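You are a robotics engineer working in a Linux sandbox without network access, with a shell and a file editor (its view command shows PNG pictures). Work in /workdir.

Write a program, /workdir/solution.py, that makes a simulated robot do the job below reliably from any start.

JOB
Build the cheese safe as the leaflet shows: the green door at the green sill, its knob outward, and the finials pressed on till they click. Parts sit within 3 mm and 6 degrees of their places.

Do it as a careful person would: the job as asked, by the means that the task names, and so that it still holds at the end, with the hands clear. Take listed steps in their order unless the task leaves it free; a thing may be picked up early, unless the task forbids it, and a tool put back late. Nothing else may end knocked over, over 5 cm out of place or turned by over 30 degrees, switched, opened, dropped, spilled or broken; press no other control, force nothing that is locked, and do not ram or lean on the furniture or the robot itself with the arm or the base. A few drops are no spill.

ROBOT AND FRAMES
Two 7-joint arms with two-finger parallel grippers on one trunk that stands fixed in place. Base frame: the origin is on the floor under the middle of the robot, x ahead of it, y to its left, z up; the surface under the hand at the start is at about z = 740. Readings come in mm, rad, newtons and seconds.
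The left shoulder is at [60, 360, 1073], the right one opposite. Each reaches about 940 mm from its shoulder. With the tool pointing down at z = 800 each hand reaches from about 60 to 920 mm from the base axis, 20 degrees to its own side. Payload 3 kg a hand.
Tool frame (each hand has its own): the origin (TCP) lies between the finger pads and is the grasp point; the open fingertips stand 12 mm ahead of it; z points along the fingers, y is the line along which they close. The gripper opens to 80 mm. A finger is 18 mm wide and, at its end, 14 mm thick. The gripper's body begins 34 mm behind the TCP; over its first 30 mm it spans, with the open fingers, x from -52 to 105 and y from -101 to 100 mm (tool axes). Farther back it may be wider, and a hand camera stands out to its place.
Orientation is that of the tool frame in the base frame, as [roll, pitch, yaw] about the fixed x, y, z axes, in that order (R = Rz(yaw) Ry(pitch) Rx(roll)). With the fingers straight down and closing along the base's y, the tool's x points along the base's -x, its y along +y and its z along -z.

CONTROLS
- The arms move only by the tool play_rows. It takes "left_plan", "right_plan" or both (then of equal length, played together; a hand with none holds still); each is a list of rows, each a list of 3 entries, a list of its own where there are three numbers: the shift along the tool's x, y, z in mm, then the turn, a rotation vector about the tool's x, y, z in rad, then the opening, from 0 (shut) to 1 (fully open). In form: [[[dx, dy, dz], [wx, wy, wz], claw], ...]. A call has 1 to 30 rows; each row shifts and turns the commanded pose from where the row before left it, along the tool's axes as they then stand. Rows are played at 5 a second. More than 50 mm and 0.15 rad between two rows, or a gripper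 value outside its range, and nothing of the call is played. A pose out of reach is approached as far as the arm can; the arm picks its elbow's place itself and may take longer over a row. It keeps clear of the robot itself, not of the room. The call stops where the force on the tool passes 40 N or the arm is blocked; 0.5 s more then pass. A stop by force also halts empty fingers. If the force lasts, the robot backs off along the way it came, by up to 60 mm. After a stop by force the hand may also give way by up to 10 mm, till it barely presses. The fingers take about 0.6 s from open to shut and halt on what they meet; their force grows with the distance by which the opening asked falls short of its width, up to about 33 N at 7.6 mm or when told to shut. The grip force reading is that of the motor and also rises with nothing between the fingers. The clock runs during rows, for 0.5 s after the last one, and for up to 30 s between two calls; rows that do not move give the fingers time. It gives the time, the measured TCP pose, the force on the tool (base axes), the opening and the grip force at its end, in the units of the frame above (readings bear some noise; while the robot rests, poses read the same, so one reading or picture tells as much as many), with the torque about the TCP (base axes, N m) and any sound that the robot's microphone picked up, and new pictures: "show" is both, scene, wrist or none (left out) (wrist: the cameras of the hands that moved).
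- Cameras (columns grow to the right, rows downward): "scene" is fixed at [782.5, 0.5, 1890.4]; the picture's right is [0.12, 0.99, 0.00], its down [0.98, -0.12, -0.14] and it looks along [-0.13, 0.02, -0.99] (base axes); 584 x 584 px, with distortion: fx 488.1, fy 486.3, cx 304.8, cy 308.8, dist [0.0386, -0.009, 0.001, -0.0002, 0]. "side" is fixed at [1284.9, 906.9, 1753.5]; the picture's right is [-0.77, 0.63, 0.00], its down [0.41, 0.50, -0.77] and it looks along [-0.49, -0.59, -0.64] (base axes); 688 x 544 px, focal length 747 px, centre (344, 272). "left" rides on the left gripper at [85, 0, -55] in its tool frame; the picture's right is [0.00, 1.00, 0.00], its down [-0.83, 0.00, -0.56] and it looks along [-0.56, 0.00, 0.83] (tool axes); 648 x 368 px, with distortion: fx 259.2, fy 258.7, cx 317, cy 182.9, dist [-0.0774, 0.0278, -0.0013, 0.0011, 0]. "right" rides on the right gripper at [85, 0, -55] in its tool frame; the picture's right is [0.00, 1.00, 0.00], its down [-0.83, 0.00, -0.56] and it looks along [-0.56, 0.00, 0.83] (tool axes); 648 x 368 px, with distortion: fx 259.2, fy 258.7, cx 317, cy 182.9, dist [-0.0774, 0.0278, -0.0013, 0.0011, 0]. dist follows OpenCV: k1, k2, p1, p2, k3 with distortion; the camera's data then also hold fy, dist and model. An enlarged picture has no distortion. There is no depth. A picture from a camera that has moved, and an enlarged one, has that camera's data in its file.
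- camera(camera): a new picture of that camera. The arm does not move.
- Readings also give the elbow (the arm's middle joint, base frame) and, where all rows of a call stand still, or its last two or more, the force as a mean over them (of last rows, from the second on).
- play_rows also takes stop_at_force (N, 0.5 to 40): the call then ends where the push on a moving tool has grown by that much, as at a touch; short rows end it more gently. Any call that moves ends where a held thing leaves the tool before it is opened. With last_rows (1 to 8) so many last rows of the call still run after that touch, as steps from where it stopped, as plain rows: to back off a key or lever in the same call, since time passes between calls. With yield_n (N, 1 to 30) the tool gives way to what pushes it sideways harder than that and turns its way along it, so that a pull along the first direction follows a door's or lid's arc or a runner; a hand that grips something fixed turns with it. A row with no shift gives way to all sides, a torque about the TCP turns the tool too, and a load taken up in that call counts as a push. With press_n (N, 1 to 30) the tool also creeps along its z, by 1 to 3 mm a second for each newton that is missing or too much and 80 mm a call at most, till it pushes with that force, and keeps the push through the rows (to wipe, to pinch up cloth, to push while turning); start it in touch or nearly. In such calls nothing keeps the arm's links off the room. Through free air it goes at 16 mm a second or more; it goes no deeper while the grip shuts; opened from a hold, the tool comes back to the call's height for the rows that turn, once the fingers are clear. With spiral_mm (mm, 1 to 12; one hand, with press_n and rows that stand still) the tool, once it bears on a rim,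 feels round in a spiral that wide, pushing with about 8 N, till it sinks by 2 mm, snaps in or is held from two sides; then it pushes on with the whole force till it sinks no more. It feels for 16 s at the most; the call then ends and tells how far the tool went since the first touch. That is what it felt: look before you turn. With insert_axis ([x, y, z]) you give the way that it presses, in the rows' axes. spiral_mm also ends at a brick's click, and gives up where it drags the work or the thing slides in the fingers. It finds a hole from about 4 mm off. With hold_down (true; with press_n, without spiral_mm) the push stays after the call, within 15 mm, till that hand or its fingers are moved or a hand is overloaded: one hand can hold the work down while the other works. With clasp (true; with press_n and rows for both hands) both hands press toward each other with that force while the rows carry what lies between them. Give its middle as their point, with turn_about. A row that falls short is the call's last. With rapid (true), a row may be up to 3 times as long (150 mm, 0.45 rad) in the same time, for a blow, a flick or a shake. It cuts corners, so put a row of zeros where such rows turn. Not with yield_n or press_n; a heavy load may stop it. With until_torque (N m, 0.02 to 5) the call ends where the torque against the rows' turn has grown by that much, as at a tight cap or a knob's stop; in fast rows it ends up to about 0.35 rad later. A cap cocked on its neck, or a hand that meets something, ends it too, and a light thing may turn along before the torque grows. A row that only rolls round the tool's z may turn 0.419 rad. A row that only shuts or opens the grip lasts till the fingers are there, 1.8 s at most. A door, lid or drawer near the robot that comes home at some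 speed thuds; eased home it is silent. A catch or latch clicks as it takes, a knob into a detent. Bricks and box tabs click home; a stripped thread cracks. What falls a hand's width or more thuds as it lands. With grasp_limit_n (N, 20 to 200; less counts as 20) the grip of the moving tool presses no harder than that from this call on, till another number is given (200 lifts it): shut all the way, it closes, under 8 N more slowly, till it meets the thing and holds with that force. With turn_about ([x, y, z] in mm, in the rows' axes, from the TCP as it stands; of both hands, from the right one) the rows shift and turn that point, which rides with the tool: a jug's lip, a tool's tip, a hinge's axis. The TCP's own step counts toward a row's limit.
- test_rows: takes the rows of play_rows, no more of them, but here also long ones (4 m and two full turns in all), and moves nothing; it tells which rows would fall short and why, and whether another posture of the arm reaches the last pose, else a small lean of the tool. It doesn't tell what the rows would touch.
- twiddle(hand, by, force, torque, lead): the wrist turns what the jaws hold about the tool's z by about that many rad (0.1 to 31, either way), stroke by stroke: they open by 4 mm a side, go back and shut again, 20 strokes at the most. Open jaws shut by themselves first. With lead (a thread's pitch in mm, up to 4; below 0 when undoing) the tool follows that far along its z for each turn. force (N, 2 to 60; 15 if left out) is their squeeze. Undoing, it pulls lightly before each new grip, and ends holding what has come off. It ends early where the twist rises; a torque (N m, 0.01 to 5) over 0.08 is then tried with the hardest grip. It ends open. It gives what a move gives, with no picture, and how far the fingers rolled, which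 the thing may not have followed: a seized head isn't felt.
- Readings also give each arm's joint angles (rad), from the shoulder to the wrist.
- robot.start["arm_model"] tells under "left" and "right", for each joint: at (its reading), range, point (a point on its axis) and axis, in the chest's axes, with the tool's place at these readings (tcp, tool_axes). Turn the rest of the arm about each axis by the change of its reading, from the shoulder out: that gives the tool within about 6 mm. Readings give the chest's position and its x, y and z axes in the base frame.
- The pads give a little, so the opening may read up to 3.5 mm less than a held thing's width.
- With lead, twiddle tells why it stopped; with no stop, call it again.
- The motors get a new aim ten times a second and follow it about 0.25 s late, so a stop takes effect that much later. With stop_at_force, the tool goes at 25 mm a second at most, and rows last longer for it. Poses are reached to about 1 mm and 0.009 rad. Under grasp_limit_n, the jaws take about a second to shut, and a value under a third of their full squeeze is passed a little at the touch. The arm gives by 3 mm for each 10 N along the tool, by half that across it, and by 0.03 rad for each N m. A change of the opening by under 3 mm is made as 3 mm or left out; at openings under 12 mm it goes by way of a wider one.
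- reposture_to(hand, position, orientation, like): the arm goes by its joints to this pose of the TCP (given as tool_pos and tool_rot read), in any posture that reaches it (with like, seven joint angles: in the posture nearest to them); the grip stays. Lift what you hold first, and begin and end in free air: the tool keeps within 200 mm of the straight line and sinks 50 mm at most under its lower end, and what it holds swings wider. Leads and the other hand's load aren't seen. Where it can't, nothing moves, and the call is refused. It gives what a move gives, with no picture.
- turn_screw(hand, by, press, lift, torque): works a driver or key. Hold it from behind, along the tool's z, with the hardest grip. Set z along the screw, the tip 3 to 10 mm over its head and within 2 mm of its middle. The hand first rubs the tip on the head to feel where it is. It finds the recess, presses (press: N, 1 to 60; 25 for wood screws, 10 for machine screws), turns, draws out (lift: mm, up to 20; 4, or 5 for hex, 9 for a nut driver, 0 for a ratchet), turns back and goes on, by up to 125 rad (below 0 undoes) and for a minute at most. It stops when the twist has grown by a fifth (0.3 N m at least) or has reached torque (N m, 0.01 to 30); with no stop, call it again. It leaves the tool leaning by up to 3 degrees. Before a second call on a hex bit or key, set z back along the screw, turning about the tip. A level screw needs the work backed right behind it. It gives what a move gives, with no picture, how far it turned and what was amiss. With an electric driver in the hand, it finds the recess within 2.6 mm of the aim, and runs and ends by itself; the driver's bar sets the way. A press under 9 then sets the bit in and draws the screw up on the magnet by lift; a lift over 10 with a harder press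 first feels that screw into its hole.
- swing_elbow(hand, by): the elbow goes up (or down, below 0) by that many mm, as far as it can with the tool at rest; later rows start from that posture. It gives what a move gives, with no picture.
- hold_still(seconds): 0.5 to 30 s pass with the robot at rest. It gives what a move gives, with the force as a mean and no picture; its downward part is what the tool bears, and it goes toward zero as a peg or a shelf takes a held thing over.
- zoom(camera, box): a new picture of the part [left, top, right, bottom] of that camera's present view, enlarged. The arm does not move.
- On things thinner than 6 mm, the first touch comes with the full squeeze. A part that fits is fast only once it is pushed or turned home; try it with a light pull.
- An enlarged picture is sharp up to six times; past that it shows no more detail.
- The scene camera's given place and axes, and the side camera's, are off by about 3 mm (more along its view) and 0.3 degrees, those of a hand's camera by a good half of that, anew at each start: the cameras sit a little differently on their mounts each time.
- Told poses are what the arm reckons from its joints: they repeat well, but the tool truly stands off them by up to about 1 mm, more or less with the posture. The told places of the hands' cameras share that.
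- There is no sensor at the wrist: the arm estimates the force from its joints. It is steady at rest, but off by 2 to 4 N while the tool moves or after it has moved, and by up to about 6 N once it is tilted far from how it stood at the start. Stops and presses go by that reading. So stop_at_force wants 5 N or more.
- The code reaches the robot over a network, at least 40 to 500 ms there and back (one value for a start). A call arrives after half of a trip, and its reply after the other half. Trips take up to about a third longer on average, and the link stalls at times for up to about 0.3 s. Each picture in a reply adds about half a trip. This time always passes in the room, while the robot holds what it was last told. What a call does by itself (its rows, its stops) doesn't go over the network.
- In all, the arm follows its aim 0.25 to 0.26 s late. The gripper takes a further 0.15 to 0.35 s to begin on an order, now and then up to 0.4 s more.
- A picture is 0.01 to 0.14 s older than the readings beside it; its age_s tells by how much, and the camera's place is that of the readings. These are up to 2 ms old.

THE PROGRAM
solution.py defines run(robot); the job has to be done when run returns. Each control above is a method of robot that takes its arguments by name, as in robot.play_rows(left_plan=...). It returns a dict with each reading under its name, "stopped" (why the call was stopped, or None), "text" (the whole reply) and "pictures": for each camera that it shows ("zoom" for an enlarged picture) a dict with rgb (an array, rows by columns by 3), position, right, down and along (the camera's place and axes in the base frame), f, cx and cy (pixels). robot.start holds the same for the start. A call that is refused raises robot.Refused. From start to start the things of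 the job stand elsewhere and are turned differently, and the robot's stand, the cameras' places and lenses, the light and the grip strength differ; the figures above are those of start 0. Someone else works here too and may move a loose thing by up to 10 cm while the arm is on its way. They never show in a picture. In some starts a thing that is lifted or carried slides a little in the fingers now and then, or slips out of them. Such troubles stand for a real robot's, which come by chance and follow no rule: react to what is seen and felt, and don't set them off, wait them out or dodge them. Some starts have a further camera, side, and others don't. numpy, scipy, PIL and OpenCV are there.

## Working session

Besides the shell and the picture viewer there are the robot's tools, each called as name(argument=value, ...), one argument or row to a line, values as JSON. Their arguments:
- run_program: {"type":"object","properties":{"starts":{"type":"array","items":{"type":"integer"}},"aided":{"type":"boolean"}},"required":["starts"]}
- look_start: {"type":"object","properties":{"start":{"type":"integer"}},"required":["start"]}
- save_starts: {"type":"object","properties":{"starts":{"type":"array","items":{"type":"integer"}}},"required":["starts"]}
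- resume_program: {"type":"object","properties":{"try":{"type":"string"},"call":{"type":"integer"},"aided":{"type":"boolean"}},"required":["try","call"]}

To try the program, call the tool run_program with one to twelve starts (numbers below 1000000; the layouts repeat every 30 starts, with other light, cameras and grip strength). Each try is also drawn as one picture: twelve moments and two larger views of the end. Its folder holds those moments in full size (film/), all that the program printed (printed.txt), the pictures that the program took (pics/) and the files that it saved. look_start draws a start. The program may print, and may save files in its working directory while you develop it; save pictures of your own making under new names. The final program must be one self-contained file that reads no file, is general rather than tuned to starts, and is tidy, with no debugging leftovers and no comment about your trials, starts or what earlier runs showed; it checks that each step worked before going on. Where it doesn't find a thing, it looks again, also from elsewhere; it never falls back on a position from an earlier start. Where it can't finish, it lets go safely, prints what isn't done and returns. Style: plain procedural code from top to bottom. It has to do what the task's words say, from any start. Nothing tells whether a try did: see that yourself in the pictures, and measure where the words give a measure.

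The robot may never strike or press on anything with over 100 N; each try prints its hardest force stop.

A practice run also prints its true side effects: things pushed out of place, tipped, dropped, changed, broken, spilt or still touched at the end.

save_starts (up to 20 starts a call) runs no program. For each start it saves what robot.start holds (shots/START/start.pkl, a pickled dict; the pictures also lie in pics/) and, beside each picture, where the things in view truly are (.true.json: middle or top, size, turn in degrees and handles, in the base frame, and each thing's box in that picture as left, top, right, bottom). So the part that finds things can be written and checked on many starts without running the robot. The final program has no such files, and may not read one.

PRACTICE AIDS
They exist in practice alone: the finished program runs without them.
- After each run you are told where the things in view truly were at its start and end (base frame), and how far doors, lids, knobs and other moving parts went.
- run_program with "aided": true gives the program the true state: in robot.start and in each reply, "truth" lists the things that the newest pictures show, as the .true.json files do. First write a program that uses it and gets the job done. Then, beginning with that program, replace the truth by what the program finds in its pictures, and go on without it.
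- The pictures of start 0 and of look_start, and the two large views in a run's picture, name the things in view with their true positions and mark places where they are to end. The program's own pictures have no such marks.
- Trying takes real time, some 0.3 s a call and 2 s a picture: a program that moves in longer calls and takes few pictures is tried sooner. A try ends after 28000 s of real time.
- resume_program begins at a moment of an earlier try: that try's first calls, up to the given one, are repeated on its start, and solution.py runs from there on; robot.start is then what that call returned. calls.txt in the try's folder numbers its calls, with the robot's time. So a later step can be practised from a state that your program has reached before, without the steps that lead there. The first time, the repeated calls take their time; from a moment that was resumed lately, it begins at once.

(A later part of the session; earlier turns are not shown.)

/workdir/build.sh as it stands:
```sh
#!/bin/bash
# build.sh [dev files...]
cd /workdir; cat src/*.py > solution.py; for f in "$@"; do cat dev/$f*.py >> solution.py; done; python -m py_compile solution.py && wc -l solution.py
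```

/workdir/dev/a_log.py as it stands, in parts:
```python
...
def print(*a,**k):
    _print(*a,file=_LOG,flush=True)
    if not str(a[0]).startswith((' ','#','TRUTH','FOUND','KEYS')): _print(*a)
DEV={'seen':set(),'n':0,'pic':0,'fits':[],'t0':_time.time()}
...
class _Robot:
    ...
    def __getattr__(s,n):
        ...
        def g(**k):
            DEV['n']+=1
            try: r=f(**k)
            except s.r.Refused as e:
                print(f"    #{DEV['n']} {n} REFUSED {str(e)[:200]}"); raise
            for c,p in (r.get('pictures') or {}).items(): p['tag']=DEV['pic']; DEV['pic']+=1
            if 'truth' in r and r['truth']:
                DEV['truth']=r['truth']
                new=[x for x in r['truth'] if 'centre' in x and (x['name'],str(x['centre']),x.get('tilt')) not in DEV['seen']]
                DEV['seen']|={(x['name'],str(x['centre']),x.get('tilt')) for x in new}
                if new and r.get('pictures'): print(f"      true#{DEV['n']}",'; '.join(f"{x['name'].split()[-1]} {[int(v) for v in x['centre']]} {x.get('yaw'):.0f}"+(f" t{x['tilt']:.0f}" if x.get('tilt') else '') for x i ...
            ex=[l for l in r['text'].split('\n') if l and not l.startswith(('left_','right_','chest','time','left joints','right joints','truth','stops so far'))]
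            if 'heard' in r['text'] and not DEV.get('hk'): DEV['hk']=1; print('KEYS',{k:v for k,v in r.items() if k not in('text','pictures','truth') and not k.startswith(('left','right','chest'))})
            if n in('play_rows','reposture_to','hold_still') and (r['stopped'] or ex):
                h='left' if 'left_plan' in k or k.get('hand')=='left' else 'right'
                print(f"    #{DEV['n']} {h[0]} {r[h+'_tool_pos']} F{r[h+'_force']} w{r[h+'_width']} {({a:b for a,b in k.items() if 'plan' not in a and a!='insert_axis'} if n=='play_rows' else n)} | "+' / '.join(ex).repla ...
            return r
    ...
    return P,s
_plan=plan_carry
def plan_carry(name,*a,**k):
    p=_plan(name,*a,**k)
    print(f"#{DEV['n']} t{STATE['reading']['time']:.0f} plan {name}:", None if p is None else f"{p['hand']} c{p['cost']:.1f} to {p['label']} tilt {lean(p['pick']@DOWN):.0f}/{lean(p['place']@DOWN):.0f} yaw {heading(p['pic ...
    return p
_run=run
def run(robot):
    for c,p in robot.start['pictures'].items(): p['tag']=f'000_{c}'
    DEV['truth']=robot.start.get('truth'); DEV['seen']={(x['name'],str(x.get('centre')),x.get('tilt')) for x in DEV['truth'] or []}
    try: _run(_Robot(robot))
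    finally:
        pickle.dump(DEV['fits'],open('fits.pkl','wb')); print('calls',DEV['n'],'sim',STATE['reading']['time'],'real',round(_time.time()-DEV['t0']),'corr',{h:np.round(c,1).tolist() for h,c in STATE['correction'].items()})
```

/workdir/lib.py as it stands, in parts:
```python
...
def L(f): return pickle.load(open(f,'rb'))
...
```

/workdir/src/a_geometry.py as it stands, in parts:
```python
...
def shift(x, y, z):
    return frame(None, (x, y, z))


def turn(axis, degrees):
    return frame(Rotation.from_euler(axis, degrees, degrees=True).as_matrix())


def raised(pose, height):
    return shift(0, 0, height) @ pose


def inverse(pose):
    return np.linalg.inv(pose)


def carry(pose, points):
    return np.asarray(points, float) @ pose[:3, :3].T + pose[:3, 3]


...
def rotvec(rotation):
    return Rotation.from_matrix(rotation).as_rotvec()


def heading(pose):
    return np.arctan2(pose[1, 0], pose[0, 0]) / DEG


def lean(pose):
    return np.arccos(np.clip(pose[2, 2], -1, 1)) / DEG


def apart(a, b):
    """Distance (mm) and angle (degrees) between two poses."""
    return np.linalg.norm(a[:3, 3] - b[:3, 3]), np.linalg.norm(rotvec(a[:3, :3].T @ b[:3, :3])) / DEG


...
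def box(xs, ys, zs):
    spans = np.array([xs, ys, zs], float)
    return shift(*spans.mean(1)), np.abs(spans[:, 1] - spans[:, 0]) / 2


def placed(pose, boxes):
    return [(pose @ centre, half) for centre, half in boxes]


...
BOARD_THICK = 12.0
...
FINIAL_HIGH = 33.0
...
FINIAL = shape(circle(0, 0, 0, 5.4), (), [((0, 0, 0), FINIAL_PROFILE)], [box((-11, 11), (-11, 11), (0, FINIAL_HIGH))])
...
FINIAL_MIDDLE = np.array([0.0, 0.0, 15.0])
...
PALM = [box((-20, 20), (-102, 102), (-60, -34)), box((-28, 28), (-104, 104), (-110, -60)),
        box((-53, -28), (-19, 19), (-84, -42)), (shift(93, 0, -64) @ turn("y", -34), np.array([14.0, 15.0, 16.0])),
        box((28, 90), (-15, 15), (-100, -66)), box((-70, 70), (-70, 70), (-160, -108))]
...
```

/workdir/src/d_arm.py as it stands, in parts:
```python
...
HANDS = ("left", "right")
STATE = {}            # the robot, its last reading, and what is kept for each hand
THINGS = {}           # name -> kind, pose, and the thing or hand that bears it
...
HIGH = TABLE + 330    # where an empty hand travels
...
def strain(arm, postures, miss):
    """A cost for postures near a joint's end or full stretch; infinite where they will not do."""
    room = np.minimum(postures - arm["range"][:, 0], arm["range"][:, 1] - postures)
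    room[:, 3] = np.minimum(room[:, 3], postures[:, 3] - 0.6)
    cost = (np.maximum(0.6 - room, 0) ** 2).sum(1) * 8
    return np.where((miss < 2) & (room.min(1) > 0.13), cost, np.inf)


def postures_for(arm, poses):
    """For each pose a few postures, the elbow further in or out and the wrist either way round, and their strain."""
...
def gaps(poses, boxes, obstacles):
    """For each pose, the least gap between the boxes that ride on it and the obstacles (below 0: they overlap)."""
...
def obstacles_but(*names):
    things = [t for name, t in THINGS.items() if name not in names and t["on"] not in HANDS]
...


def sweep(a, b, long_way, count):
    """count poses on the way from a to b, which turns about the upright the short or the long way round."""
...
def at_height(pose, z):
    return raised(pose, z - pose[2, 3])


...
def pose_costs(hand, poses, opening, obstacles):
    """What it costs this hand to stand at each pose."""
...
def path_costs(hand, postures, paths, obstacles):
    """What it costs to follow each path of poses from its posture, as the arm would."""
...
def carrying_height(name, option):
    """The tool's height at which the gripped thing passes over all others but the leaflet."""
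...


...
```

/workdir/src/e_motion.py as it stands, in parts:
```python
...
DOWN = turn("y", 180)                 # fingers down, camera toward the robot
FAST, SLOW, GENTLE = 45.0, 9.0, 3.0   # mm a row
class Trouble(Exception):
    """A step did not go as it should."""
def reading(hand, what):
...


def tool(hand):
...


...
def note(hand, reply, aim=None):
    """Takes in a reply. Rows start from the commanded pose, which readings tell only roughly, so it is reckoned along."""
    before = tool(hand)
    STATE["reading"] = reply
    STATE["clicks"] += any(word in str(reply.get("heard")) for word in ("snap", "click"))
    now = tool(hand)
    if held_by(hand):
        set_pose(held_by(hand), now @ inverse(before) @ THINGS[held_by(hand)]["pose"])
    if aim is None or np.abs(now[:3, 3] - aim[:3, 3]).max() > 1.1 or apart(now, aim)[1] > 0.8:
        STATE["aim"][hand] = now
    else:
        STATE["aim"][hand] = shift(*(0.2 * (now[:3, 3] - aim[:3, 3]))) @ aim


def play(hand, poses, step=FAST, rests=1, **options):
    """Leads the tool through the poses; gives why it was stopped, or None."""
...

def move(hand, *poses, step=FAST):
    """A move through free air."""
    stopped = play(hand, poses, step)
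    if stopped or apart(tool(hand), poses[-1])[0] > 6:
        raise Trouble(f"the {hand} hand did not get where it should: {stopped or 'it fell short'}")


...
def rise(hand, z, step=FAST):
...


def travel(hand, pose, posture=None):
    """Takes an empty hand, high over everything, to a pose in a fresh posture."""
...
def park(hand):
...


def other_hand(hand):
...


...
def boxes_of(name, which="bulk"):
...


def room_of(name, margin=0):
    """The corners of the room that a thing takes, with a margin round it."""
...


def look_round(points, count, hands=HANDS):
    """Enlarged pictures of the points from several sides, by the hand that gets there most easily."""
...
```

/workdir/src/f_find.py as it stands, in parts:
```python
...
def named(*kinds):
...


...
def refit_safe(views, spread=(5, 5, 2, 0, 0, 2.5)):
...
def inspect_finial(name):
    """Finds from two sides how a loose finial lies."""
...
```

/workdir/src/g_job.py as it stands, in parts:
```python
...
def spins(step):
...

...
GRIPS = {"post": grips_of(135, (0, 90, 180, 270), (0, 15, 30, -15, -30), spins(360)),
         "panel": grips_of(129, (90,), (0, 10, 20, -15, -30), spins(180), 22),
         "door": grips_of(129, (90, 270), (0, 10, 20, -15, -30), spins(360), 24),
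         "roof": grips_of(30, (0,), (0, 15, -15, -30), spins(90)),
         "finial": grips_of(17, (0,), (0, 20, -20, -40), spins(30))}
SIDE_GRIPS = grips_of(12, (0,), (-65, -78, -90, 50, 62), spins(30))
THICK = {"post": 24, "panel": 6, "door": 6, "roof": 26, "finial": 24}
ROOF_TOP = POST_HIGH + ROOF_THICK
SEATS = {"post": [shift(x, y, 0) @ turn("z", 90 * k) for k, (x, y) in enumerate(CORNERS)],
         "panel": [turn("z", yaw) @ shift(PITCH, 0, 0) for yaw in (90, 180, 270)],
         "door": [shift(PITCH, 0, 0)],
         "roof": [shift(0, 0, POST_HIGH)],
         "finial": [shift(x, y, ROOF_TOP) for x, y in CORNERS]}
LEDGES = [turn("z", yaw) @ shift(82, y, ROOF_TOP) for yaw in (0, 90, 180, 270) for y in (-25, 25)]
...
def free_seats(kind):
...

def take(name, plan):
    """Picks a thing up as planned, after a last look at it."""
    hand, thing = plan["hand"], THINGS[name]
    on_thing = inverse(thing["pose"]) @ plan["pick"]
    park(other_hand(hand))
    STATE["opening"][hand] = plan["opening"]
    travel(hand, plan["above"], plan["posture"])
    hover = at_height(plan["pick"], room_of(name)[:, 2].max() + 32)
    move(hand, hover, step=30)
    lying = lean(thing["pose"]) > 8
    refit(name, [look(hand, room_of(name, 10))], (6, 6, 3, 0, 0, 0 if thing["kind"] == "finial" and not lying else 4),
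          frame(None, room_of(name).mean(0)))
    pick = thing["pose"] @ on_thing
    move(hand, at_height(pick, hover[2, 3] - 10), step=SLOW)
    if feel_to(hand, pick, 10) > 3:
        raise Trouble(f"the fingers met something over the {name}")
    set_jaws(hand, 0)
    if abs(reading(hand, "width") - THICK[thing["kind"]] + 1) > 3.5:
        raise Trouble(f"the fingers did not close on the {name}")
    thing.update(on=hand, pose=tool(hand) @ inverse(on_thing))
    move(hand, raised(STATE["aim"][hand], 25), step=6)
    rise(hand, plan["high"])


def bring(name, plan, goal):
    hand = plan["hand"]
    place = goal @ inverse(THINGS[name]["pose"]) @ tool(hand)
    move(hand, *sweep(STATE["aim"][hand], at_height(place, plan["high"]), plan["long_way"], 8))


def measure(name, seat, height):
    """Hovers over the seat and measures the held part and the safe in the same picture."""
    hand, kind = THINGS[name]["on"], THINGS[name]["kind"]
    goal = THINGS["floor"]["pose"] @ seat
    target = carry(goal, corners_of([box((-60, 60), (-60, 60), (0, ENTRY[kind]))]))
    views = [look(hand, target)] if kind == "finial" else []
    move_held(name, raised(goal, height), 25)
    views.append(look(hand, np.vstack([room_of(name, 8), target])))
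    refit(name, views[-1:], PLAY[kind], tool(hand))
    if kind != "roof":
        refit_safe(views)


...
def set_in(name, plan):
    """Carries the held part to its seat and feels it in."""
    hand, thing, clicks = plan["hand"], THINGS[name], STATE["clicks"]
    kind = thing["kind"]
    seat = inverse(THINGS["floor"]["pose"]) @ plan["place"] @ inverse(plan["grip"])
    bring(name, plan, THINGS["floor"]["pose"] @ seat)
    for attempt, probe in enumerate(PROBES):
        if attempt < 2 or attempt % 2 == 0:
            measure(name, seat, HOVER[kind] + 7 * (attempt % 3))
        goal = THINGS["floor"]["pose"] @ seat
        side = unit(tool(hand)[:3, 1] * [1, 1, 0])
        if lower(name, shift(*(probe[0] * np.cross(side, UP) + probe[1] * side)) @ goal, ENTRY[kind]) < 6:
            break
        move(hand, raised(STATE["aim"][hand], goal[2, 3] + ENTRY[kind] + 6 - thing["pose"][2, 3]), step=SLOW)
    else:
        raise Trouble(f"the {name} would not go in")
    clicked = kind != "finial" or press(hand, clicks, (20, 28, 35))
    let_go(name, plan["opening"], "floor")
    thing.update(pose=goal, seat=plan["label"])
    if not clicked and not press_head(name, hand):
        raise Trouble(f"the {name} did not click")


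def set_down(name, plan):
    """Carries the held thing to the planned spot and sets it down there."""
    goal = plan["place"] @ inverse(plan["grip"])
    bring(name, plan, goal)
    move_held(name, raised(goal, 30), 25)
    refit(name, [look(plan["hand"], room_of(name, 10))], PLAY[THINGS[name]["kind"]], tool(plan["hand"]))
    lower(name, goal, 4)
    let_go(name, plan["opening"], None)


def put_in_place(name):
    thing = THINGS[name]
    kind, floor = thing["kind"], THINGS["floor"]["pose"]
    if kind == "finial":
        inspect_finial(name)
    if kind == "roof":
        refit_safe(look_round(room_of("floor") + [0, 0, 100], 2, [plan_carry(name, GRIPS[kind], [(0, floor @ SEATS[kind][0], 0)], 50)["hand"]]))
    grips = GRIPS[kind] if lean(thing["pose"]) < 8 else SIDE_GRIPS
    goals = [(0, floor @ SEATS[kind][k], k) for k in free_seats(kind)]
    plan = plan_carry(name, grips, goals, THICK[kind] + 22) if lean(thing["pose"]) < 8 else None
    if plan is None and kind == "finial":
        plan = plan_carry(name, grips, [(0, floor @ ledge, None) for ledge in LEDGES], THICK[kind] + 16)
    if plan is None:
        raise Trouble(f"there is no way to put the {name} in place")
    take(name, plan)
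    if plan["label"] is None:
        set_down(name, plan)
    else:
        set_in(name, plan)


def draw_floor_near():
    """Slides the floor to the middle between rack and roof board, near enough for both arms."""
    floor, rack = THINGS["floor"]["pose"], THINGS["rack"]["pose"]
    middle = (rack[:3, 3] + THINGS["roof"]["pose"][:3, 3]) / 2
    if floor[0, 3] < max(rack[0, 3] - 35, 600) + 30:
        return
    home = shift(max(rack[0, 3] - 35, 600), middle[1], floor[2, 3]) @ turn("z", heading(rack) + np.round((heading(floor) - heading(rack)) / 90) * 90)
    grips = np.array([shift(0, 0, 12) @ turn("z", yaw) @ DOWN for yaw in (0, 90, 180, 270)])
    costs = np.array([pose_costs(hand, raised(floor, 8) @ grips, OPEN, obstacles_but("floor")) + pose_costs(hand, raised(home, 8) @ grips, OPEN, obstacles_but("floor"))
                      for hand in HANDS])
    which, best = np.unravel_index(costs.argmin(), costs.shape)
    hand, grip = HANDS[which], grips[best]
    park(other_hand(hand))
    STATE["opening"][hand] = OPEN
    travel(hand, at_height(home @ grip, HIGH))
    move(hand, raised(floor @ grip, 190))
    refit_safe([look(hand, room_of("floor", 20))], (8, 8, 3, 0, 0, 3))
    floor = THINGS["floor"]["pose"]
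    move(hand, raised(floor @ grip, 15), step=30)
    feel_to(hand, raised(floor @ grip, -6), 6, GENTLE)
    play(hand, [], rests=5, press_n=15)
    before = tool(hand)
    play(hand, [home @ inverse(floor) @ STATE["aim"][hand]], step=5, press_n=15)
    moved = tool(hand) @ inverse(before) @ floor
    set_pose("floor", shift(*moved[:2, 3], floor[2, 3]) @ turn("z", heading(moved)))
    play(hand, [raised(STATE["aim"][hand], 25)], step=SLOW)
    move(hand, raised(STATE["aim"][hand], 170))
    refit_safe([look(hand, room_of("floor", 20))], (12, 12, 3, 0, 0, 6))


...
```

run_program(
  starts=[1,2,3,4],
  aided=true,
)

```text
start 1: the program ran to its end; ended at 337 s after 175 calls; force stops 0; side effects: cs roof is still touched; picture: runs/013_start1/film.png
truly, at the start (base frame, mm): cheese safe floor middle [650.0, -121.0, 752.0], turned 96.0 degrees; grooved post middle [775.0, -295.0, 844.0], turned 90.0 degrees; grooved post middle [705.0, -295.0, 844.0], turned 180.0 degrees; grooved post middle [635.0, -295.0, 844.0], turned 90.0 degrees; grooved post middle [565.0, -295.0, 844.0], turned 0.0 degrees; gauze door middle [781.0, -435.0, 821.0], turned 90.0 degrees; gauze panel middle [705.0, -435.0, 821.0], turned 90.0 degrees; gauze panel middle [635.0, -435.0, 821.0], turned 90.0 degrees; gauze panel middle [565.0, -435.0, 821.0], turned 90.0 degrees; cheese safe roof middle [642.0, 141.0, 789.0], turned 92.0 degrees; wooden finial middle [793.0, 56.0, 768.0], turned 92.0 degrees; wooden finial middle [791.0, 116.0, 768.0], turned 92.0 degrees; wooden finial middle [789.0, 176.0, 768.0], turned 92.0 degrees; wooden finial middle [787.0, 236.0, 768.0], turned 92.0 degrees; leaflet middle [396.0, 208.0, 873.0], turned 91.0 degrees;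 roof board middle [672.0, 142.0, 751.0], turned 92.0 degrees
truly, at the end (base frame, mm): cheese safe floor middle [650.0, -121.0, 752.0], turned 96.0 degrees; grooved post middle [738.0, -192.0, 842.0], turned 98.0 degrees; grooved post middle [720.0, -32.0, 842.0], turned -174.0 degrees; grooved post middle [561.0, -51.0, 842.0], turned -84.0 degrees; grooved post middle [579.0, -210.0, 842.0], turned 7.0 degrees; gauze door middle [734.0, -111.0, 833.0], turned 97.0 degrees; gauze panel middle [641.0, -42.0, 833.0], turned 7.0 degrees; gauze panel middle [659.0, -201.0, 833.0], turned 7.0 degrees; gauze panel middle [570.0, -131.0, 833.0], turned 96.0 degrees; cheese safe roof middle [649.0, -79.0, 1033.0], turned 22.0 degrees; wooden finial middle [793.0, 56.0, 768.0], turned 92.0 degrees; wooden finial middle [791.0, 116.0, 768.0], turned 92.0 degrees; wooden finial middle [789.0, 176.0, 768.0], turned 92.0 degrees; wooden finial middle [787.0, 236.0, 768.0], turned 92.0 degrees; roof board middle [672.0, 142.0, 751.0], turned 92.0 degrees; blue t-shirt middle [398.0, -146.0, 772.0], its own corners (two of the hem, then the upper outer ends) [[319.0, -150.0, 741.0], [391.0, -142.0, 741.0], [447.0, -244.0, 741.0], [343.0, -69.0, 741.0]], the middle of its top edge [482.0, -168.0, 745.0], 20% lying open
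TROUBLE the left hand did not get where it should: it fell short
calls 175 sim 336.2 real 421 corr {'left': [-1.3, 1.0, -1.8], 'right': [-0.6, 0.5, 3.4]}

start 2: the program ran to its end; ended at 305 s after 144 calls; force stops 1, the hardest at 40 N; side effects: none; picture: runs/013_start2/film.png
truly, at the start (base frame, mm): cheese safe floor middle [754.0, 20.0, 752.0], turned -90.0 degrees; grooved post middle [775.0, -145.0, 844.0], turned 90.0 degrees; grooved post middle [705.0, -145.0, 844.0], turned 180.0 degrees; grooved post middle [635.0, -145.0, 844.0], turned 90.0 degrees; grooved post middle [565.0, -145.0, 844.0], turned 0.0 degrees; gauze door middle [781.0, -285.0, 821.0], turned 90.0 degrees; gauze panel middle [705.0, -285.0, 821.0], turned 90.0 degrees; gauze panel middle [635.0, -285.0, 821.0], turned 90.0 degrees; gauze panel middle [565.0, -285.0, 821.0], turned 90.0 degrees; cheese safe roof middle [640.0, 305.0, 789.0], turned 90.0 degrees; wooden finial middle [776.0, 201.0, 764.0], turned -42.0 degrees; wooden finial middle [788.0, 275.0, 768.0], turned 90.0 degrees; wooden finial middle [788.0, 335.0, 768.0], turned 90.0 degrees; wooden finial middle [788.0, 395.0, 768.0], turned 90.0 degrees; leaflet middle [398.0, 369.0, 873.0], turned 89.0 degrees; copper jam pan middle [470.0, -860.0, 905.0], turned 90.0 degrees
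truly, at the end (base frame, mm): cheese safe floor middle [721.0, 21.0, 752.0], turned -89.0 degrees; grooved post middle [802.0, -57.0, 842.0], turned 91.0 degrees; grooved post middle [801.0, 103.0, 842.0], turned -179.0 degrees; grooved post middle [642.0, -59.0, 842.0], turned 0.0 degrees; grooved post middle [641.0, 101.0, 842.0], turned -89.0 degrees; gauze door middle [781.0, -285.0, 821.0], turned 90.0 degrees; gauze panel middle [705.0, -285.0, 821.0], turned 90.0 degrees; gauze panel middle [721.0, 102.0, 833.0], turned 1.0 degrees; gauze panel middle [722.0, -58.0, 833.0], turned 1.0 degrees; cheese safe roof middle [640.0, 305.0, 789.0], turned 90.0 degrees; wooden finial middle [776.0, 201.0, 764.0], turned -42.0 degrees; wooden finial middle [788.0, 275.0, 768.0], turned 90.0 degrees; wooden finial middle [788.0, 335.0, 768.0], turned 90.0 degrees; wooden finial middle [788.0, 395.0, 768.0], turned 90.0 degrees; roof board middle [670.0, 305.0, 751.0], turned 90.0 degrees; blue t-shirt middle [398.0, 4.0, 772.0], its own corners (two of the hem, then the upper outer ends) [[319.0, 0.0, 741.0], [391.0, 8.0, 741.0], [447.0, -94.0, 741.0], [343.0, 81.0, 741.0]], the middle of its top edge [482.0, -18.0, 745.0], 20% lying open
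TROUBLE there is no way to put the panel 3 in place
calls 144 sim 302.5 real 357 corr {'left': [-0.3, -0.4, 1.5], 'right': [2.0, -0.0, 0.9]}

start 3: the program ran to its end; ended at 127 s after 62 calls; force stops 0; side effects: cs post2 is still touched; picture: runs/013_start3/film.png
truly, at the start (base frame, mm): cheese safe floor middle [709.0, 44.0, 752.0], turned -174.0 degrees; grooved post middle [775.0, -145.0, 844.0], turned 90.0 degrees; grooved post middle [705.0, -145.0, 844.0], turned 180.0 degrees; grooved post middle [635.0, -145.0, 844.0], turned 90.0 degrees; grooved post middle [565.0, -145.0, 844.0], turned 0.0 degrees; gauze door middle [781.0, -285.0, 821.0], turned 90.0 degrees; gauze panel middle [705.0, -285.0, 821.0], turned 90.0 degrees; gauze panel middle [635.0, -285.0, 821.0], turned 90.0 degrees; gauze panel middle [565.0, -285.0, 821.0], turned 90.0 degrees; cheese safe roof middle [640.0, 305.0, 789.0], turned 90.0 degrees; wooden finial middle [779.0, 223.0, 764.0], turned -50.0 degrees; wooden finial middle [788.0, 275.0, 768.0], turned 90.0 degrees; wooden finial middle [788.0, 335.0, 768.0], turned 90.0 degrees; wooden finial middle [784.0, 377.0, 764.0], turned -160.0 degrees; leaflet middle [406.0, 346.0, 873.0], turned 90.0 degrees; roof board middle [670.0, 305.0, 751.0], turned 90.0 degrees
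truly, at the end (base frame, mm): cheese safe floor middle [642.0, 31.0, 752.0], turned -180.0 degrees; grooved post middle [775.0, -145.0, 844.0], turned 90.0 degrees; grooved post middle [705.0, -145.0, 844.0], turned -180.0 degrees; grooved post middle [592.0, -2.0, 1038.0], turned -170.0 degrees; grooved post middle [562.0, -49.0, 842.0], turned 1.0 degrees; gauze door middle [781.0, -285.0, 821.0], turned 90.0 degrees; gauze panel middle [705.0, -285.0, 821.0], turned 90.0 degrees; gauze panel middle [635.0, -285.0, 821.0], turned 90.0 degrees; gauze panel middle [565.0, -285.0, 821.0], turned 90.0 degrees; cheese safe roof middle [640.0, 305.0, 789.0], turned 90.0 degrees; wooden finial middle [779.0, 223.0, 764.0], turned -50.0 degrees; wooden finial middle [788.0, 275.0, 768.0], turned 90.0 degrees; wooden finial middle [788.0, 335.0, 768.0], turned 90.0 degrees; wooden finial middle [784.0, 377.0, 764.0], turned -160.0 degrees; blue t-shirt middle [398.0, 4.0, 772.0], its own corners (two of the hem, then the upper outer ends) [[319.0, 0.0, 741.0], [391.0, 8.0, 741.0], [447.0, -94.0, 741.0], [343.0, 81.0, 741.0]], the middle of its top edge [482.0, -18.0, 745.0], 20% lying open; panel board middle [670.0, -245.0, 754.0], turned 90.0 degrees
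TROUBLE the right hand did not get where it should: it fell short
calls 62 sim 125.2 real 140 corr {'left': [-0.2, 1.2, -0.3], 'right': [0.2, -0.0, -0.9]}

start 4: the program ran to its end; ended at 551 s after 242 calls; force stops 0; side effects: none; picture: runs/013_start4/film.png
truly, at the start (base frame, mm): cheese safe floor middle [528.0, -60.0, 752.0], turned 94.0 degrees; grooved post middle [675.0, -245.0, 844.0], turned 90.0 degrees; grooved post middle [605.0, -245.0, 844.0], turned 180.0 degrees; grooved post middle [535.0, -245.0, 844.0], turned 90.0 degrees; grooved post middle [465.0, -245.0, 844.0], turned 0.0 degrees; gauze door middle [681.0, -385.0, 821.0], turned 90.0 degrees; gauze panel middle [605.0, -385.0, 821.0], turned 90.0 degrees; gauze panel middle [535.0, -385.0, 821.0], turned 90.0 degrees; gauze panel middle [465.0, -385.0, 821.0], turned 90.0 degrees; cheese safe roof middle [540.0, 202.0, 789.0], turned 91.0 degrees; wooden finial middle [690.0, 116.0, 768.0], turned 91.0 degrees; wooden finial middle [688.0, 176.0, 768.0], turned 91.0 degrees; wooden finial middle [687.0, 236.0, 768.0], turned 91.0 degrees; wooden finial middle [685.0, 296.0, 768.0], turned 91.0 degrees; roof board middle [570.0, 203.0, 751.0], turned 91.0 degrees; panel board middle [570.0, -345.0, 754.0], turned 90.0 degrees
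truly, at the end (base frame, mm): cheese safe floor middle [528.0, -60.0, 752.0], turned 93.0 degrees; grooved post middle [443.0, 16.0, 842.0], turned -87.0 degrees; grooved post middle [612.0, -135.0, 842.0], turned 90.0 degrees; grooved post middle [604.0, 24.0, 842.0], turned -177.0 degrees; grooved post middle [453.0, -144.0, 842.0], turned 4.0 degrees; gauze door middle [614.0, -55.0, 833.0], turned 93.0 degrees; gauze panel middle [524.0, 20.0, 833.0], turned 3.0 degrees; gauze panel middle [533.0, -139.0, 833.0], turned 3.0 degrees; gauze panel middle [447.0, -63.0, 833.0], turned 94.0 degrees; cheese safe roof middle [528.0, -60.0, 932.0], turned 93.0 degrees; wooden finial middle [604.0, 24.0, 933.0], turned 155.0 degrees; wooden finial middle [688.0, 176.0, 768.0], turned 91.0 degrees; wooden finial middle [687.0, 236.0, 768.0], turned 91.0 degrees; wooden finial middle [453.0, -144.0, 933.0], turned 65.0 degrees; blue t-shirt middle [298.0, -96.0, 772.0], its own corners (two of the hem, then the upper outer ends) [[219.0, -100.0, 741.0], [291.0, -92.0, 741.0], [347.0, -194.0, 741.0], [243.0, -19.0, 741.0]], the middle of its top edge [382.0, -118.0, 745.0], 20% lying open; panel board middle [570.0, -345.0, 754.0], turned 90.0 degrees
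TROUBLE the left hand did not get where it should: it fell short
calls 242 sim 548.0 real 626 corr {'left': [-0.4, -0.9, 2.5], 'right': [1.4, 0.4, 0.8]}
```

```bash
cd /workdir && for r in 1 2 3 4; do echo == $r; grep -v '^TRUTH' runs/013_start$r/log.txt | tail -12 | cut -c1-250; done; head -22 runs/013_start2/log.txt | cut -c1-250
```

```text
== 1
#137 t268 plan door: right c0.3 to 0 tilt 0/0 yaw 90/97 long 0 q[-0.1, 0.6, -0.0, 1.2, 0.0, 1.3, -1.7]
    fit23 door [24] s0.71 d[-0.9, -1.7, 0.8] r[0.0, 0.0, -0.1] -> [775.0, -435.8, 752.0] y0.1 l0.0
    fit24 door [25] s0.77 d[1.3, -0.0, -0.1] r[0.0, 1.4, -0.2] -> [729.6, -116.2, 943.5] y7.0 l1.4
    fit25 comb [25] s0.60 d[0.5, -2.0, 0.6] r[-0.0, 0.0, -0.0] -> [650.4, -122.9, 765.4] y6.6 l0.0
    #153 r [732.1, -135.4, 893.3] F[-0.7, 0.7, 2.9] w5.9 {'stop_at_force': 8} | stopped in row 16 (right hand): TOUCH
#155 t304 plan roof: left c0.9 to 0 tilt 15/15 yaw -178/-83 long 0 q[0.2, 0.4, 0.2, 1.5, 0.0, 1.5, -2.8]
    fit26 comb [26, 27] s0.44 d[-1.5, 2.2, -1.2] r[0.0, 0.0, 0.1] -> [648.6, -120.9, 764.2] y6.7 l0.0
#161 t315 plan roof: left c0.9 to 0 tilt 15/15 yaw -178/-83 long 0 q[0.2, 0.4, 0.2, 1.5, 0.0, 1.5, -2.8]
    fit27 roof [28] s0.55 d[-1.6, -0.2, 0.5] r[-0.0, -0.0, -0.1] -> [640.2, 142.1, 761.5] y1.8 l0.0
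    #171 l [648.8, -78.6, 1039.2] F[0.2, -0.9, -2.0] w25.9 {} | left hand out of reach, approached as far as the arm can: row 14 (row 14: joint 7 at its end (1 is at the shoulder); short by 12.0 mm and 0.07 rad)
TROUBLE the left hand did not get where it should: it fell short
calls 175 sim 336.2 real 421 corr {'left': [-1.3, 1.0, -1.8], 'right': [-0.6, 0.5, 3.4]}
== 2
    fit16 panel [20] s0.68 d[0.2, -1.7, 0.3] r[0.0, -0.0, 0.2] -> [564.7, -286.4, 752.3] y0.2 l0.0
    fit17 panel [21] s0.82 d[-0.5, 0.6, 0.0] r[0.1, -0.1, -0.2] -> [722.8, -58.4, 943.6] y-88.9 l0.2
    fit18 comb [21] s0.58 d[0.8, -0.9, -0.5] r[0.0, -0.0, -0.1] -> [720.9, 21.9, 763.5] y-179.3 l0.0
    #120 r [698.3, -58.1, 893.7] F[-0.5, 0.4, -1.1] w5.4 {'stop_at_force': 8} | stopped in row 16 (right hand): TOUCH
#122 t262 plan panel 2: right c1.2 to 2 tilt 15/15 yaw 90/1 long 0 q[-0.0, 0.1, 0.0, 2.0, 0.3, 1.1, -1.7]
    fit19 panel [22] s0.62 d[-0.0, -2.1, 0.2] r[-0.0, -0.0, 0.2] -> [634.5, -286.8, 752.3] y0.3 l0.0
    fit20 panel [23] s0.75 d[0.3, 0.3, -0.0] r[0.1, -0.4, -0.0] -> [721.2, 101.9, 943.4] y-89.3 l0.2
    fit21 comb [23] s0.55 d[-0.2, 0.4, -0.6] r[-0.0, -0.0, -0.1] -> [721.2, 21.5, 762.9] y-179.3 l0.0
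    #138 r [697.3, 101.6, 893.6] F[0.4, 0.6, -0.5] w6.0 {'stop_at_force': 8} | stopped in row 16 (right hand): TOUCH
#140 t302 plan panel 3: None
TROUBLE there is no way to put the panel 3 in place
calls 144 sim 302.5 real 357 corr {'left': [-0.3, -0.4, 1.5], 'right': [2.0, -0.0, 0.9]}
== 3
    grooves post 3 [704.5, -146.4, 766.3] y179.8 l0.0 [179, 159, 91, 110]
    grooves post 4 [774.4, -146.6, 766.2] y89.2 l0.0 [147, 94, 52, 105]
#31 t65 plan post 1: right c0.4 to 3 tilt 0/0 yaw -180/-180 long 0 q[0.2, 0.0, 0.2, 2.1, -0.0, 1.1, -2.7]
    fit4 post [12] s0.48 d[-1.0, 0.4, -0.5] r[0.0, -0.0, 0.8] -> [564.1, -146.1, 765.8] y0.9 l0.0
    fit5 post [13] s0.51 d[-0.6, 0.3, -0.7] r[-0.1, -0.1, 0.1] -> [560.9, -48.7, 824.5] y0.6 l0.3
    fit6 comb [13] s0.55 d[-1.1, 0.1, 1.1] r[-0.0, -0.0, -0.1] -> [641.7, 29.9, 765.0] y90.0 l0.0
    #46 r [562.4, -49.9, 898.5] F[0.2, 0.5, 1.0] w23.9 {'stop_at_force': 8} | stopped in row 7 (right hand): TOUCH
#48 t103 plan post 2: right c0.8 to 2 tilt 0/0 yaw 180/-0 long 0 q[0.2, 0.2, 0.2, 1.8, -0.0, 1.1, -2.8]
    fit7 post [14] s0.58 d[-0.2, 0.2, -0.2] r[0.0, -0.0, 0.7] -> [634.6, -146.3, 766.1] y90.2 l0.0
    #58 r [593.1, -2.8, 1095.3] F[-1.0, -0.3, -1.1] w23.6 {} | right hand out of reach, approached as far as the arm can: row 14 (row 14: joint 7 at its end (1 is at the shoulder); short by 8.0 mm and 0.087 rad)
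TROUBLE the right hand did not get where it should: it fell short
calls 62 sim 125.2 real 140 corr {'left': [-0.2, 1.2, -0.3], 'right': [0.2, -0.0, -0.9]}
== 4
    fit33 comb [34, 35] s0.56 d[1.3, 1.3, 0.0] r[-0.0, -0.0, -0.1] -> [529.3, -59.1, 764.5] y3.2 l0.0
KEYS {'stopped': "stopped in row 8 (left hand): the force on the tool changed by as much as was asked; the commanded pose now lies on the row's line, as far along as the tool got", 'time': 485.7, 'heard': 'snap', 'stopped in row 8 (left hand)': "the 
    #209 l [604.8, 24.4, 933.0] F[-2.7, 0.2, 0.7] w22.8 {'stop_at_force': 8} | heard: snap / stopped in row 8 (left hand): TOUCH
    finial_in [36, 37] [684.0, 297.0, 763.0] ([685.0, 296.3, 768.2], [0.01, -0.0, 1.0], 0.59)
#217 t504 plan finial 2: left c1.0 to 0 tilt 0/0 yaw -30/-27 long 0 q[0.1, 0.2, 0.0, 1.8, -0.0, 1.1, -0.4]
    fit34 finial [38] s0.75 d[0.7, -0.3, -1.5] r[-0.0, -0.0, 0.0] -> [685.7, 295.9, 750.3] y0.0 l0.0
    fit35 finial [40] s0.74 d[0.1, -0.2, -0.4] r[0.1, 0.1, 0.0] -> [454.5, -144.2, 946.8] y-26.5 l0.2
    fit36 comb [39, 40] s0.57 d[-0.7, 0.3, -1.0] r[0.0, 0.0, 0.0] -> [528.6, -58.9, 763.5] y3.2 l0.0
    #233 l [454.1, -143.1, 932.5] F[-0.1, -0.5, 1.1] w23.1 {'stop_at_force': 8} | stopped in row 7 (left hand): TOUCH
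    #235 l [454.5, -144.7, 931.3] F[-1.7, 0.6, 24.5] w23.1 {} | heard: snap
TROUBLE the left hand did not get where it should: it fell short
calls 242 sim 548.0 real 626 corr {'left': [-0.4, -0.9, 2.5], 'right': [1.4, 0.4, 0.8]}
    fit0 comb [0] s0.84 d[0.5, 0.3, -1.5] r[-0.0, -0.0, 0.0] -> [515.3, 235.1, 1004.4] y-180.0 l180.0
    fit1 comb [1] s0.79 d[0.5, -2.0, -0.8] r[0.0, -0.0, -0.0] -> [382.4, -629.4, 1019.0] y180.0 l179.9
    find floor (0.55, np.float64(1.0))
    find roof (0.44, np.float64(0.91))
    find rack (0.43, np.float64(0.49))
    find board (0.47, '')
    find leaflet (0.41, np.float64(0.59))
FOUND floor [752.3, 20.0, 764.6] y-179.6 l0.0; roof [639.1, 304.8, 762.3] y-0.2 l0.0; rack [669.5, -244.6, 740.0] y0.1 l0.0; board [670.2, 304.8, 740.8] y-0.1 l0.0; leaflet [400.1, 369.1, 738.7] y-1.2 l0.0; finial 1 [774.0, 201.0, 748.0] y0.0 l0.0; f
    fit2 comb [8] s0.64 d[-1.4, 0.6, -0.3] r[-0.0, -0.0, 0.0] -> [753.7, 19.3, 764.3] y-179.6 l0.0
    #22 l [754.3, 19.3, 776.3] F[0.2, -1.8, 0.5] w80.1 {'stop_at_force': 6} | stopped in row 8 (left hand): TOUCH
    #24 l [709.5, 23.4, 776.4] F[0.0, -1.1, -1.0] w80.1 {'press_n': 15} | stopped in row 12 (left hand): the force on the tool passed its limit at 40 N (the readings are from after the stop); the commanded pose is now the measured one
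    fit3 comb [9] s0.71 d[-13.0, 3.5, -0.1] r[0.0, 0.0, 0.2] -> [720.4, 21.0, 764.3] y-179.5 l0.0
    grooves post 1 [564.3, -145.0, 764.7] y0.5 l0.0 [224, 155, 98, 166]
    grooves post 2 [634.6, -144.7, 764.9] y90.0 l0.0 [166, 105, 67, 128]
    grooves post 3 [704.8, -144.4, 764.8] y-179.8 l0.0 [212, 177, 111, 145]
    grooves post 4 [775.2, -144.3, 764.7] y89.9 l0.0 [216, 161, 104, 158]
#33 t70 plan post 1: left c0.7 to 1 tilt 0/0 yaw 1/-90 long 0 q[0.6, 0.6, 0.3, 1.3, -0.2, 1.3, 0.9]
    fit4 post [12] s0.64 d[1.3, -0.2, 0.6] r[0.0, -0.0, -1.2] -> [565.5, -145.2, 765.3] y-0.7 l0.0
    fit5 post [13] s0.83 d[-0.5, -1.4, 0.4] r[-0.3, 0.5, -0.1] -> [638.5, 100.8, 823.4] y-89.1 l0.4
    fit6 comb [13] s0.61 d[0.8, 0.0, -0.4] r[-0.0, -0.0, 0.0] -> [719.5, 21.0, 763.9] y-179.5 l0.0
    #49 l [640.9, 100.4, 899.0] F[1.4, -2.0, 0.1] w23.7 {'stop_at_force': 8} | stopped in row 7 (left hand): TOUCH
#51 t111 plan post 2: right c0.6 to 2 tilt 0/0 yaw 180/91 long 0 q[0.2, 0.2, 0.2, 1.8, -0.0, 1.1, -2.8]
```

```bash
cd /workdir && python - <<'EOF'
from lib import *
s=L('shots/1/start.pkl')
for h in HANDS: print(h,s['arm_model'][h]['range'])
EOF
sed -n '161,172p' runs/013_start1/calls.txt | cut -c1-330; sed -n '49,58p' runs/013_start3/calls.txt | cut -c1-330
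```

```text
left [[-2.86234, 2.86234], [-1.72788, 1.72788], [-2.86234, 2.86234], [0.10472, 3.03687], [-2.86234, 2.86234], [-0.57596, 3.12414], [-3.64774, 2.07694]]
right [[-2.86234, 2.86234], [-1.72788, 1.72788], [-2.86234, 2.86234], [0.10472, 3.03687], [-2.86234, 2.86234], [-0.57596, 3.12414], [-3.64774, 2.07694]]
161 315.0 s zoom
162 316.9 s play_rows
163 320.2 s reposture_to
164 322.6 s play_rows
165 322.8 s zoom
166 324.1 s play_rows
167 327.3 s play_rows
168 329.2 s play_rows
169 331.0 s play_rows
170 332.8 s play_rows
171 336.2 s play_rows
172 336.3 s camera
49 104.6 s play_rows
50 106.8 s reposture_to
51 109.3 s play_rows
52 109.5 s zoom
53 111.1 s play_rows
54 114.9 s play_rows
55 117.0 s play_rows
56 118.9 s play_rows
57 120.7 s play_rows
58 125.2 s play_rows
```

```bash
cd /workdir && python - <<'EOF'
p='src/d_arm.py'; s=open(p).read()
a=s.index('def plan_carry'); 
s=s[:a]+'''def carry_plans(name, grips, goals, thick, spare):
    """Yields ways to take a thing to one of the goals, the easiest first. The jaws open by spare more than thick.
    grips: (cost, the tool's pose on the thing, the thing's turns that leave it looking the same); goals: (cost, pose, label)."""
    obstacles, thing, options = obstacles_but(name), THINGS[name], []
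    for hand in HANDS if goals else ():
        for grip_cost, grip, turns in grips:
            picks = thing["pose"] @ turns @ grip
            places = np.concatenate([goal @ turns @ grip for _, goal, _ in goals])
            pick_costs = pose_costs(hand, picks, thick + spare, obstacles)
            if not np.isfinite(pick_costs).any():
                continue
            costs = grip_cost + pick_costs[:, None] + pose_costs(hand, places, thick + spare, obstacles)
            costs += np.repeat([cost for cost, _, _ in goals], len(turns))
            costs += 0.1 * (3 - np.einsum("aij,bij->ab", picks[:, :3, :3], places[:, :3, :3]))
            for a, b in zip(*np.nonzero(np.isfinite(costs))):
                options.append({"cost": costs[a, b], "hand": hand, "grip": grip, "pick": picks[a], "place": places[b],
                                "label": goals[b // len(turns)][2], "thick": thick, "opening": thick + spare})
    options.sort(key=lambda option: option["cost"])
    for first in range(0, min(len(options), 400), 40):
        plans = [plan for hand in HANDS for plan in with_paths(name, [o for o in options[first:first + 40] if o["hand"] == hand])]
        yield from sorted(plans, key=lambda plan: plan["cost"])[:4]


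def with_paths(name, options):
    """Those options (of one hand) that can be carried through, each with its first posture and its way."""
    if not options:
        return []
    hand, obstacles, plans = options[0]["hand"], obstacles_but(name), []
    postures, costs = postures_for(STATE["arm"][hand], np.array([at_height(option["pick"], HIGH) for option in options]))
    for number, option in enumerate(options):
        high = carrying_height(name, option)
        lifted, over = at_height(option["pick"], high), at_height(option["place"], high)
        for long_way in (0, 1):
            across = sweep(lifted, over, long_way, 14)
            if gaps(across, PALM, obstacles).min() > 10:
                stops = [at_height(lifted, HIGH), option["pick"], lifted, over, option["place"], at_height(over, HIGH)]
                path = np.concatenate([across if a is lifted else sweep(a, b, 0, 3) for a, b in zip(stops, stops[1:])])
                plans += [dict(option, number=number, posture=posture, high=high, across=across, path=path, cost=option["cost"] + 0.3 * cost + long_way)
                          for posture, cost in zip(postures[number], costs[number]) if np.isfinite(cost)]
    if not plans:
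        return []
    costs = path_costs(hand, np.array([plan["posture"] for plan in plans]), np.array([plan["path"] for plan in plans]), obstacles)
    plans = [dict(plan, cost=plan["cost"] + cost) for plan, cost in zip(plans, costs) if np.isfinite(cost)]
    return list({plan["number"]: plan for plan in sorted(plans, key=lambda plan: -plan["cost"])}.values())
'''
s=s.replace('''    room[:, 3] = np.minimum(room[:, 3], postures[:, 3] - 0.6)
''','''    room[:, 3] = np.minimum(room[:, 3], postures[:, 3] - 0.6)
    room[:, 6] -= 0.15
''')
open(p,'w').write(s)

p='src/e_motion.py'; s=open(p).read()
s=s.replace('''    if aim is None or np.abs(now[:3, 3] - aim[:3, 3]).max() > 1.1 or apart(now, aim)[1] > 0.8:
        STATE["aim"][hand] = now
''','''    if aim is not None and reading(hand, "force")[2] > 7:
        STATE["aim"][hand] = aim
    elif aim is None or np.abs(now[:3, 3] - aim[:3, 3]).max() > 1.1 or apart(now, aim)[1] > 0.8:
        STATE["aim"][hand] = now
''')
s=s.replace('''def move(hand, *poses, step=FAST):
    """A move through free air."""
    stopped = play(hand, poses, step)
''','''def reaches(hand, poses):
    """Whether the arm says that it can follow the poses from where it stands."""
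    steps = [inverse(a) @ b for a, b in zip([STATE["aim"][hand], *poses], poses)]
    reply = STATE["robot"].test_rows(**{f"{hand}_plan": [[s[:3, 3].tolist(), rotvec(s[:3, :3]).tolist(), 1] for s in steps]})
    return "short by" not in reply["text"]


def move(hand, *poses, step=FAST):
    """A move through free air."""
    stopped = play(hand, poses, step)
    if not stopped and apart(tool(hand), poses[-1])[0] > 3:
        stopped = play(hand, poses[-1:], step)
''')
open(p,'w').write(s)

p='src/g_job.py'; s=open(p).read()
s=s.replace('''def take(name, plan):
    """Picks a thing up as planned, after a last look at it."""
    hand, thing = plan["hand"], THINGS[name]
    on_thing = inverse(thing["pose"]) @ plan["pick"]
    park(other_hand(hand))
    STATE["opening"][hand] = plan["opening"]
    travel(hand, plan["above"], plan["posture"])
''','''def approach(name, plans):
    """Goes over the thing for the first plan that the arm can follow, and gives that plan."""
    for plan in islice(plans, 10):
        hand = plan["hand"]
        park(other_hand(hand))
        STATE["opening"][hand] = plan["opening"]
        travel(hand, at_height(plan["pick"], HIGH), plan["posture"])
        if reaches(hand, plan["path"]):
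            return plan
    raise Trouble(f"there is no way to move the {name}")


def take(name, plan):
    """Picks a thing up as planned, after a last look at it."""
    hand, thing = plan["hand"], THINGS[name]
    on_thing = inverse(thing["pose"]) @ plan["pick"]
''')
s=s.replace('''THICK[thing["kind"]] + 1) > 3.5''','''plan["thick"] + 1) > 3.5''')
a=s.index('def bring'); b=s.index('def measure')
s=s[:a]+s[b:]
s=s.replace('''    bring(name, plan, THINGS["floor"]["pose"] @ seat)
''','')
s=s.replace('''    bring(name, plan, goal)
''','')
s=s.replace('''    rise(hand, plan["high"])
''','''    rise(hand, plan["high"])
    move(hand, *plan["across"])
''')
s=s.replace('"""Picks a thing up as planned, after a last look at it."""','"""Picks a thing up as planned, after a last look at it, and carries it over its goal."""')
s=s.replace('"""Carries the held part to its seat and feels it in."""','"""Feels the held part into its seat."""')
s=s.replace('"""Carries the held thing to the planned spot and sets it down there."""','"""Sets the held thing down on the planned spot."""')
a=s.index('def put_in_place'); b=s.index('def draw_floor_near')
s=s[:a]+'''def plans_for(name):
    """Ways to take a part to a free seat or, failing that, to stand a finial on the roof's edge."""
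    kind, floor = THINGS[name]["kind"], THINGS["floor"]["pose"]
    upright = lean(THINGS[name]["pose"]) < 8
    if upright:
        yield from carry_plans(name, GRIPS[kind], [(0, floor @ SEATS[kind][k], k) for k in free_seats(kind)], THICK[kind], 22)
    if kind == "finial":
        yield from carry_plans(name, GRIPS[kind] if upright else SIDE_GRIPS, [(0, floor @ ledge, None) for ledge in LEDGES], THICK[kind], 16)


def put_in_place(name):
    kind = THINGS[name]["kind"]
    if kind == "finial":
        inspect_finial(name)
    if kind == "roof":
        refit_safe(look_round(room_of("floor") + [0, 0, 100], 2, [next(plans_for(name), {"hand": "left"})["hand"]]))
    plan = approach(name, plans_for(name))
    take(name, plan)
    if plan["label"] is None:
        set_down(name, plan)
    else:
        set_in(name, plan)


def clear_strays():
    """Lays each finial that lies close by the floor back on the roof board, where the fingers can get at it later."""
    for name in named("finial"):
        if np.abs(carry(inverse(THINGS["floor"]["pose"]) @ THINGS[name]["pose"], FINIAL_MIDDLE)[:2]).max() < 160:
            inspect_finial(name)
            rest = np.eye(4) if lean(THINGS[name]["pose"]) < 8 else shift(0, 0, 12) @ turn("y", 90) @ shift(*-FINIAL_MIDDLE)
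            side = np.sign(sum(carry(inverse(THINGS["board"]["pose"]), THINGS["roof"]["pose"][:3, 3])[:1]))
            spots = np.array([THINGS["board"]["pose"] @ shift(-side * 115, y, BOARD_THICK) @ turn("z", yaw) @ rest
                              for y in range(-75, 76, 15) for yaw in (0, 90, 180, 270)])
            room = gaps(raised(spots, 31), FINIAL["bulk"], [b for other in named("finial") if other != name for b in placed(shift(0, 0, 31), boxes_of(other))] + [box((0, 1), (0, 1), (0, 1))])
            goals = [(30 / gap, spot, None) for gap, spot in zip(room, spots) if gap > 8]
            plan = approach(name, chain(carry_plans(name, SIDE_GRIPS + GRIPS["finial"], goals, THICK["finial"], 12), carry_plans(name, END_GRIPS, goals, FINIAL_HIGH, 14)))
            take(name, plan)
            set_down(name, plan)


'''+s[b:]
s=s.replace('''THICK = {''','''END_GRIPS = [(abs(tilt) / 20, shift(0, 0, 16) @ turn("x", side) @ turn("y", tilt), spins(30)) for side in (90, -90) for tilt in (0,)]
THICK = {''')
s=s.replace('''    if floor[0, 3] < max(rack[0, 3] - 35, 600) + 30:
        return
''','''    if floor[0, 3] < max(rack[0, 3] - 35, 600) + 30:
        return False
''')
s=s.replace('''(12, 12, 3, 0, 0, 6))
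''','''(16, 16, 3, 0, 0, 6))
    return True
''')
s=s.replace('''    draw_floor_near()
''','''    clear_strays()
    for _ in range(4):
        draw_floor_near()
''')
open(p,'w').write(s)
p='src/a_geometry.py'; s=open(p).read()
s="from itertools import chain, islice\n\n"+s
open(p,'w').write(s)

p='dev/a_log.py'; s=open(p).read()
a=s.index('_plan=plan_carry'); b=s.index('_run=run')
s=s[:a]+'''_approach=approach
def approach(name,plans):
    p=_approach(name,plans)
    print(f"#{DEV['n']} t{STATE['reading']['time']:.0f} plan {name}:", f"{p['hand']} c{p['cost']:.1f} to {p['label']} tilt {lean(p['pick']@DOWN):.0f}/{lean(p['place']@DOWN):.0f} yaw {heading(p['pick']@DOWN):.0f}/{heading(p['place']@DOWN):.0f} q{p['posture'].round(1).tolist()} w{p['thick']}")
    return p
'''+s[b:]
s=s.replace("""            for c,p in (r.get('pictures')""","""            if n=='test_rows':
                if not DEV.get('tr') or 'short' in r['text']: print('    test_rows',{k:v for k,v in r.items() if k!='text'} if not DEV.get('tr') else '',r['text'][:500])
                DEV['tr']=1; return r
            DEV.setdefault('calls',[]).append((n,k,{a:b for a,b in r.items() if a not in('pictures','truth')}))
            for c,p in (r.get('pictures')""")
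s=s.replace("pickle.dump(DEV['fits'],open('fits.pkl','wb'));","pickle.dump(DEV['fits'],open('fits.pkl','wb')); pickle.dump(DEV['calls'],open('calls.pkl','wb'));")
open(p,'w').write(s)
EOF
./build.sh a c d
```

```text
1444 solution.py
```

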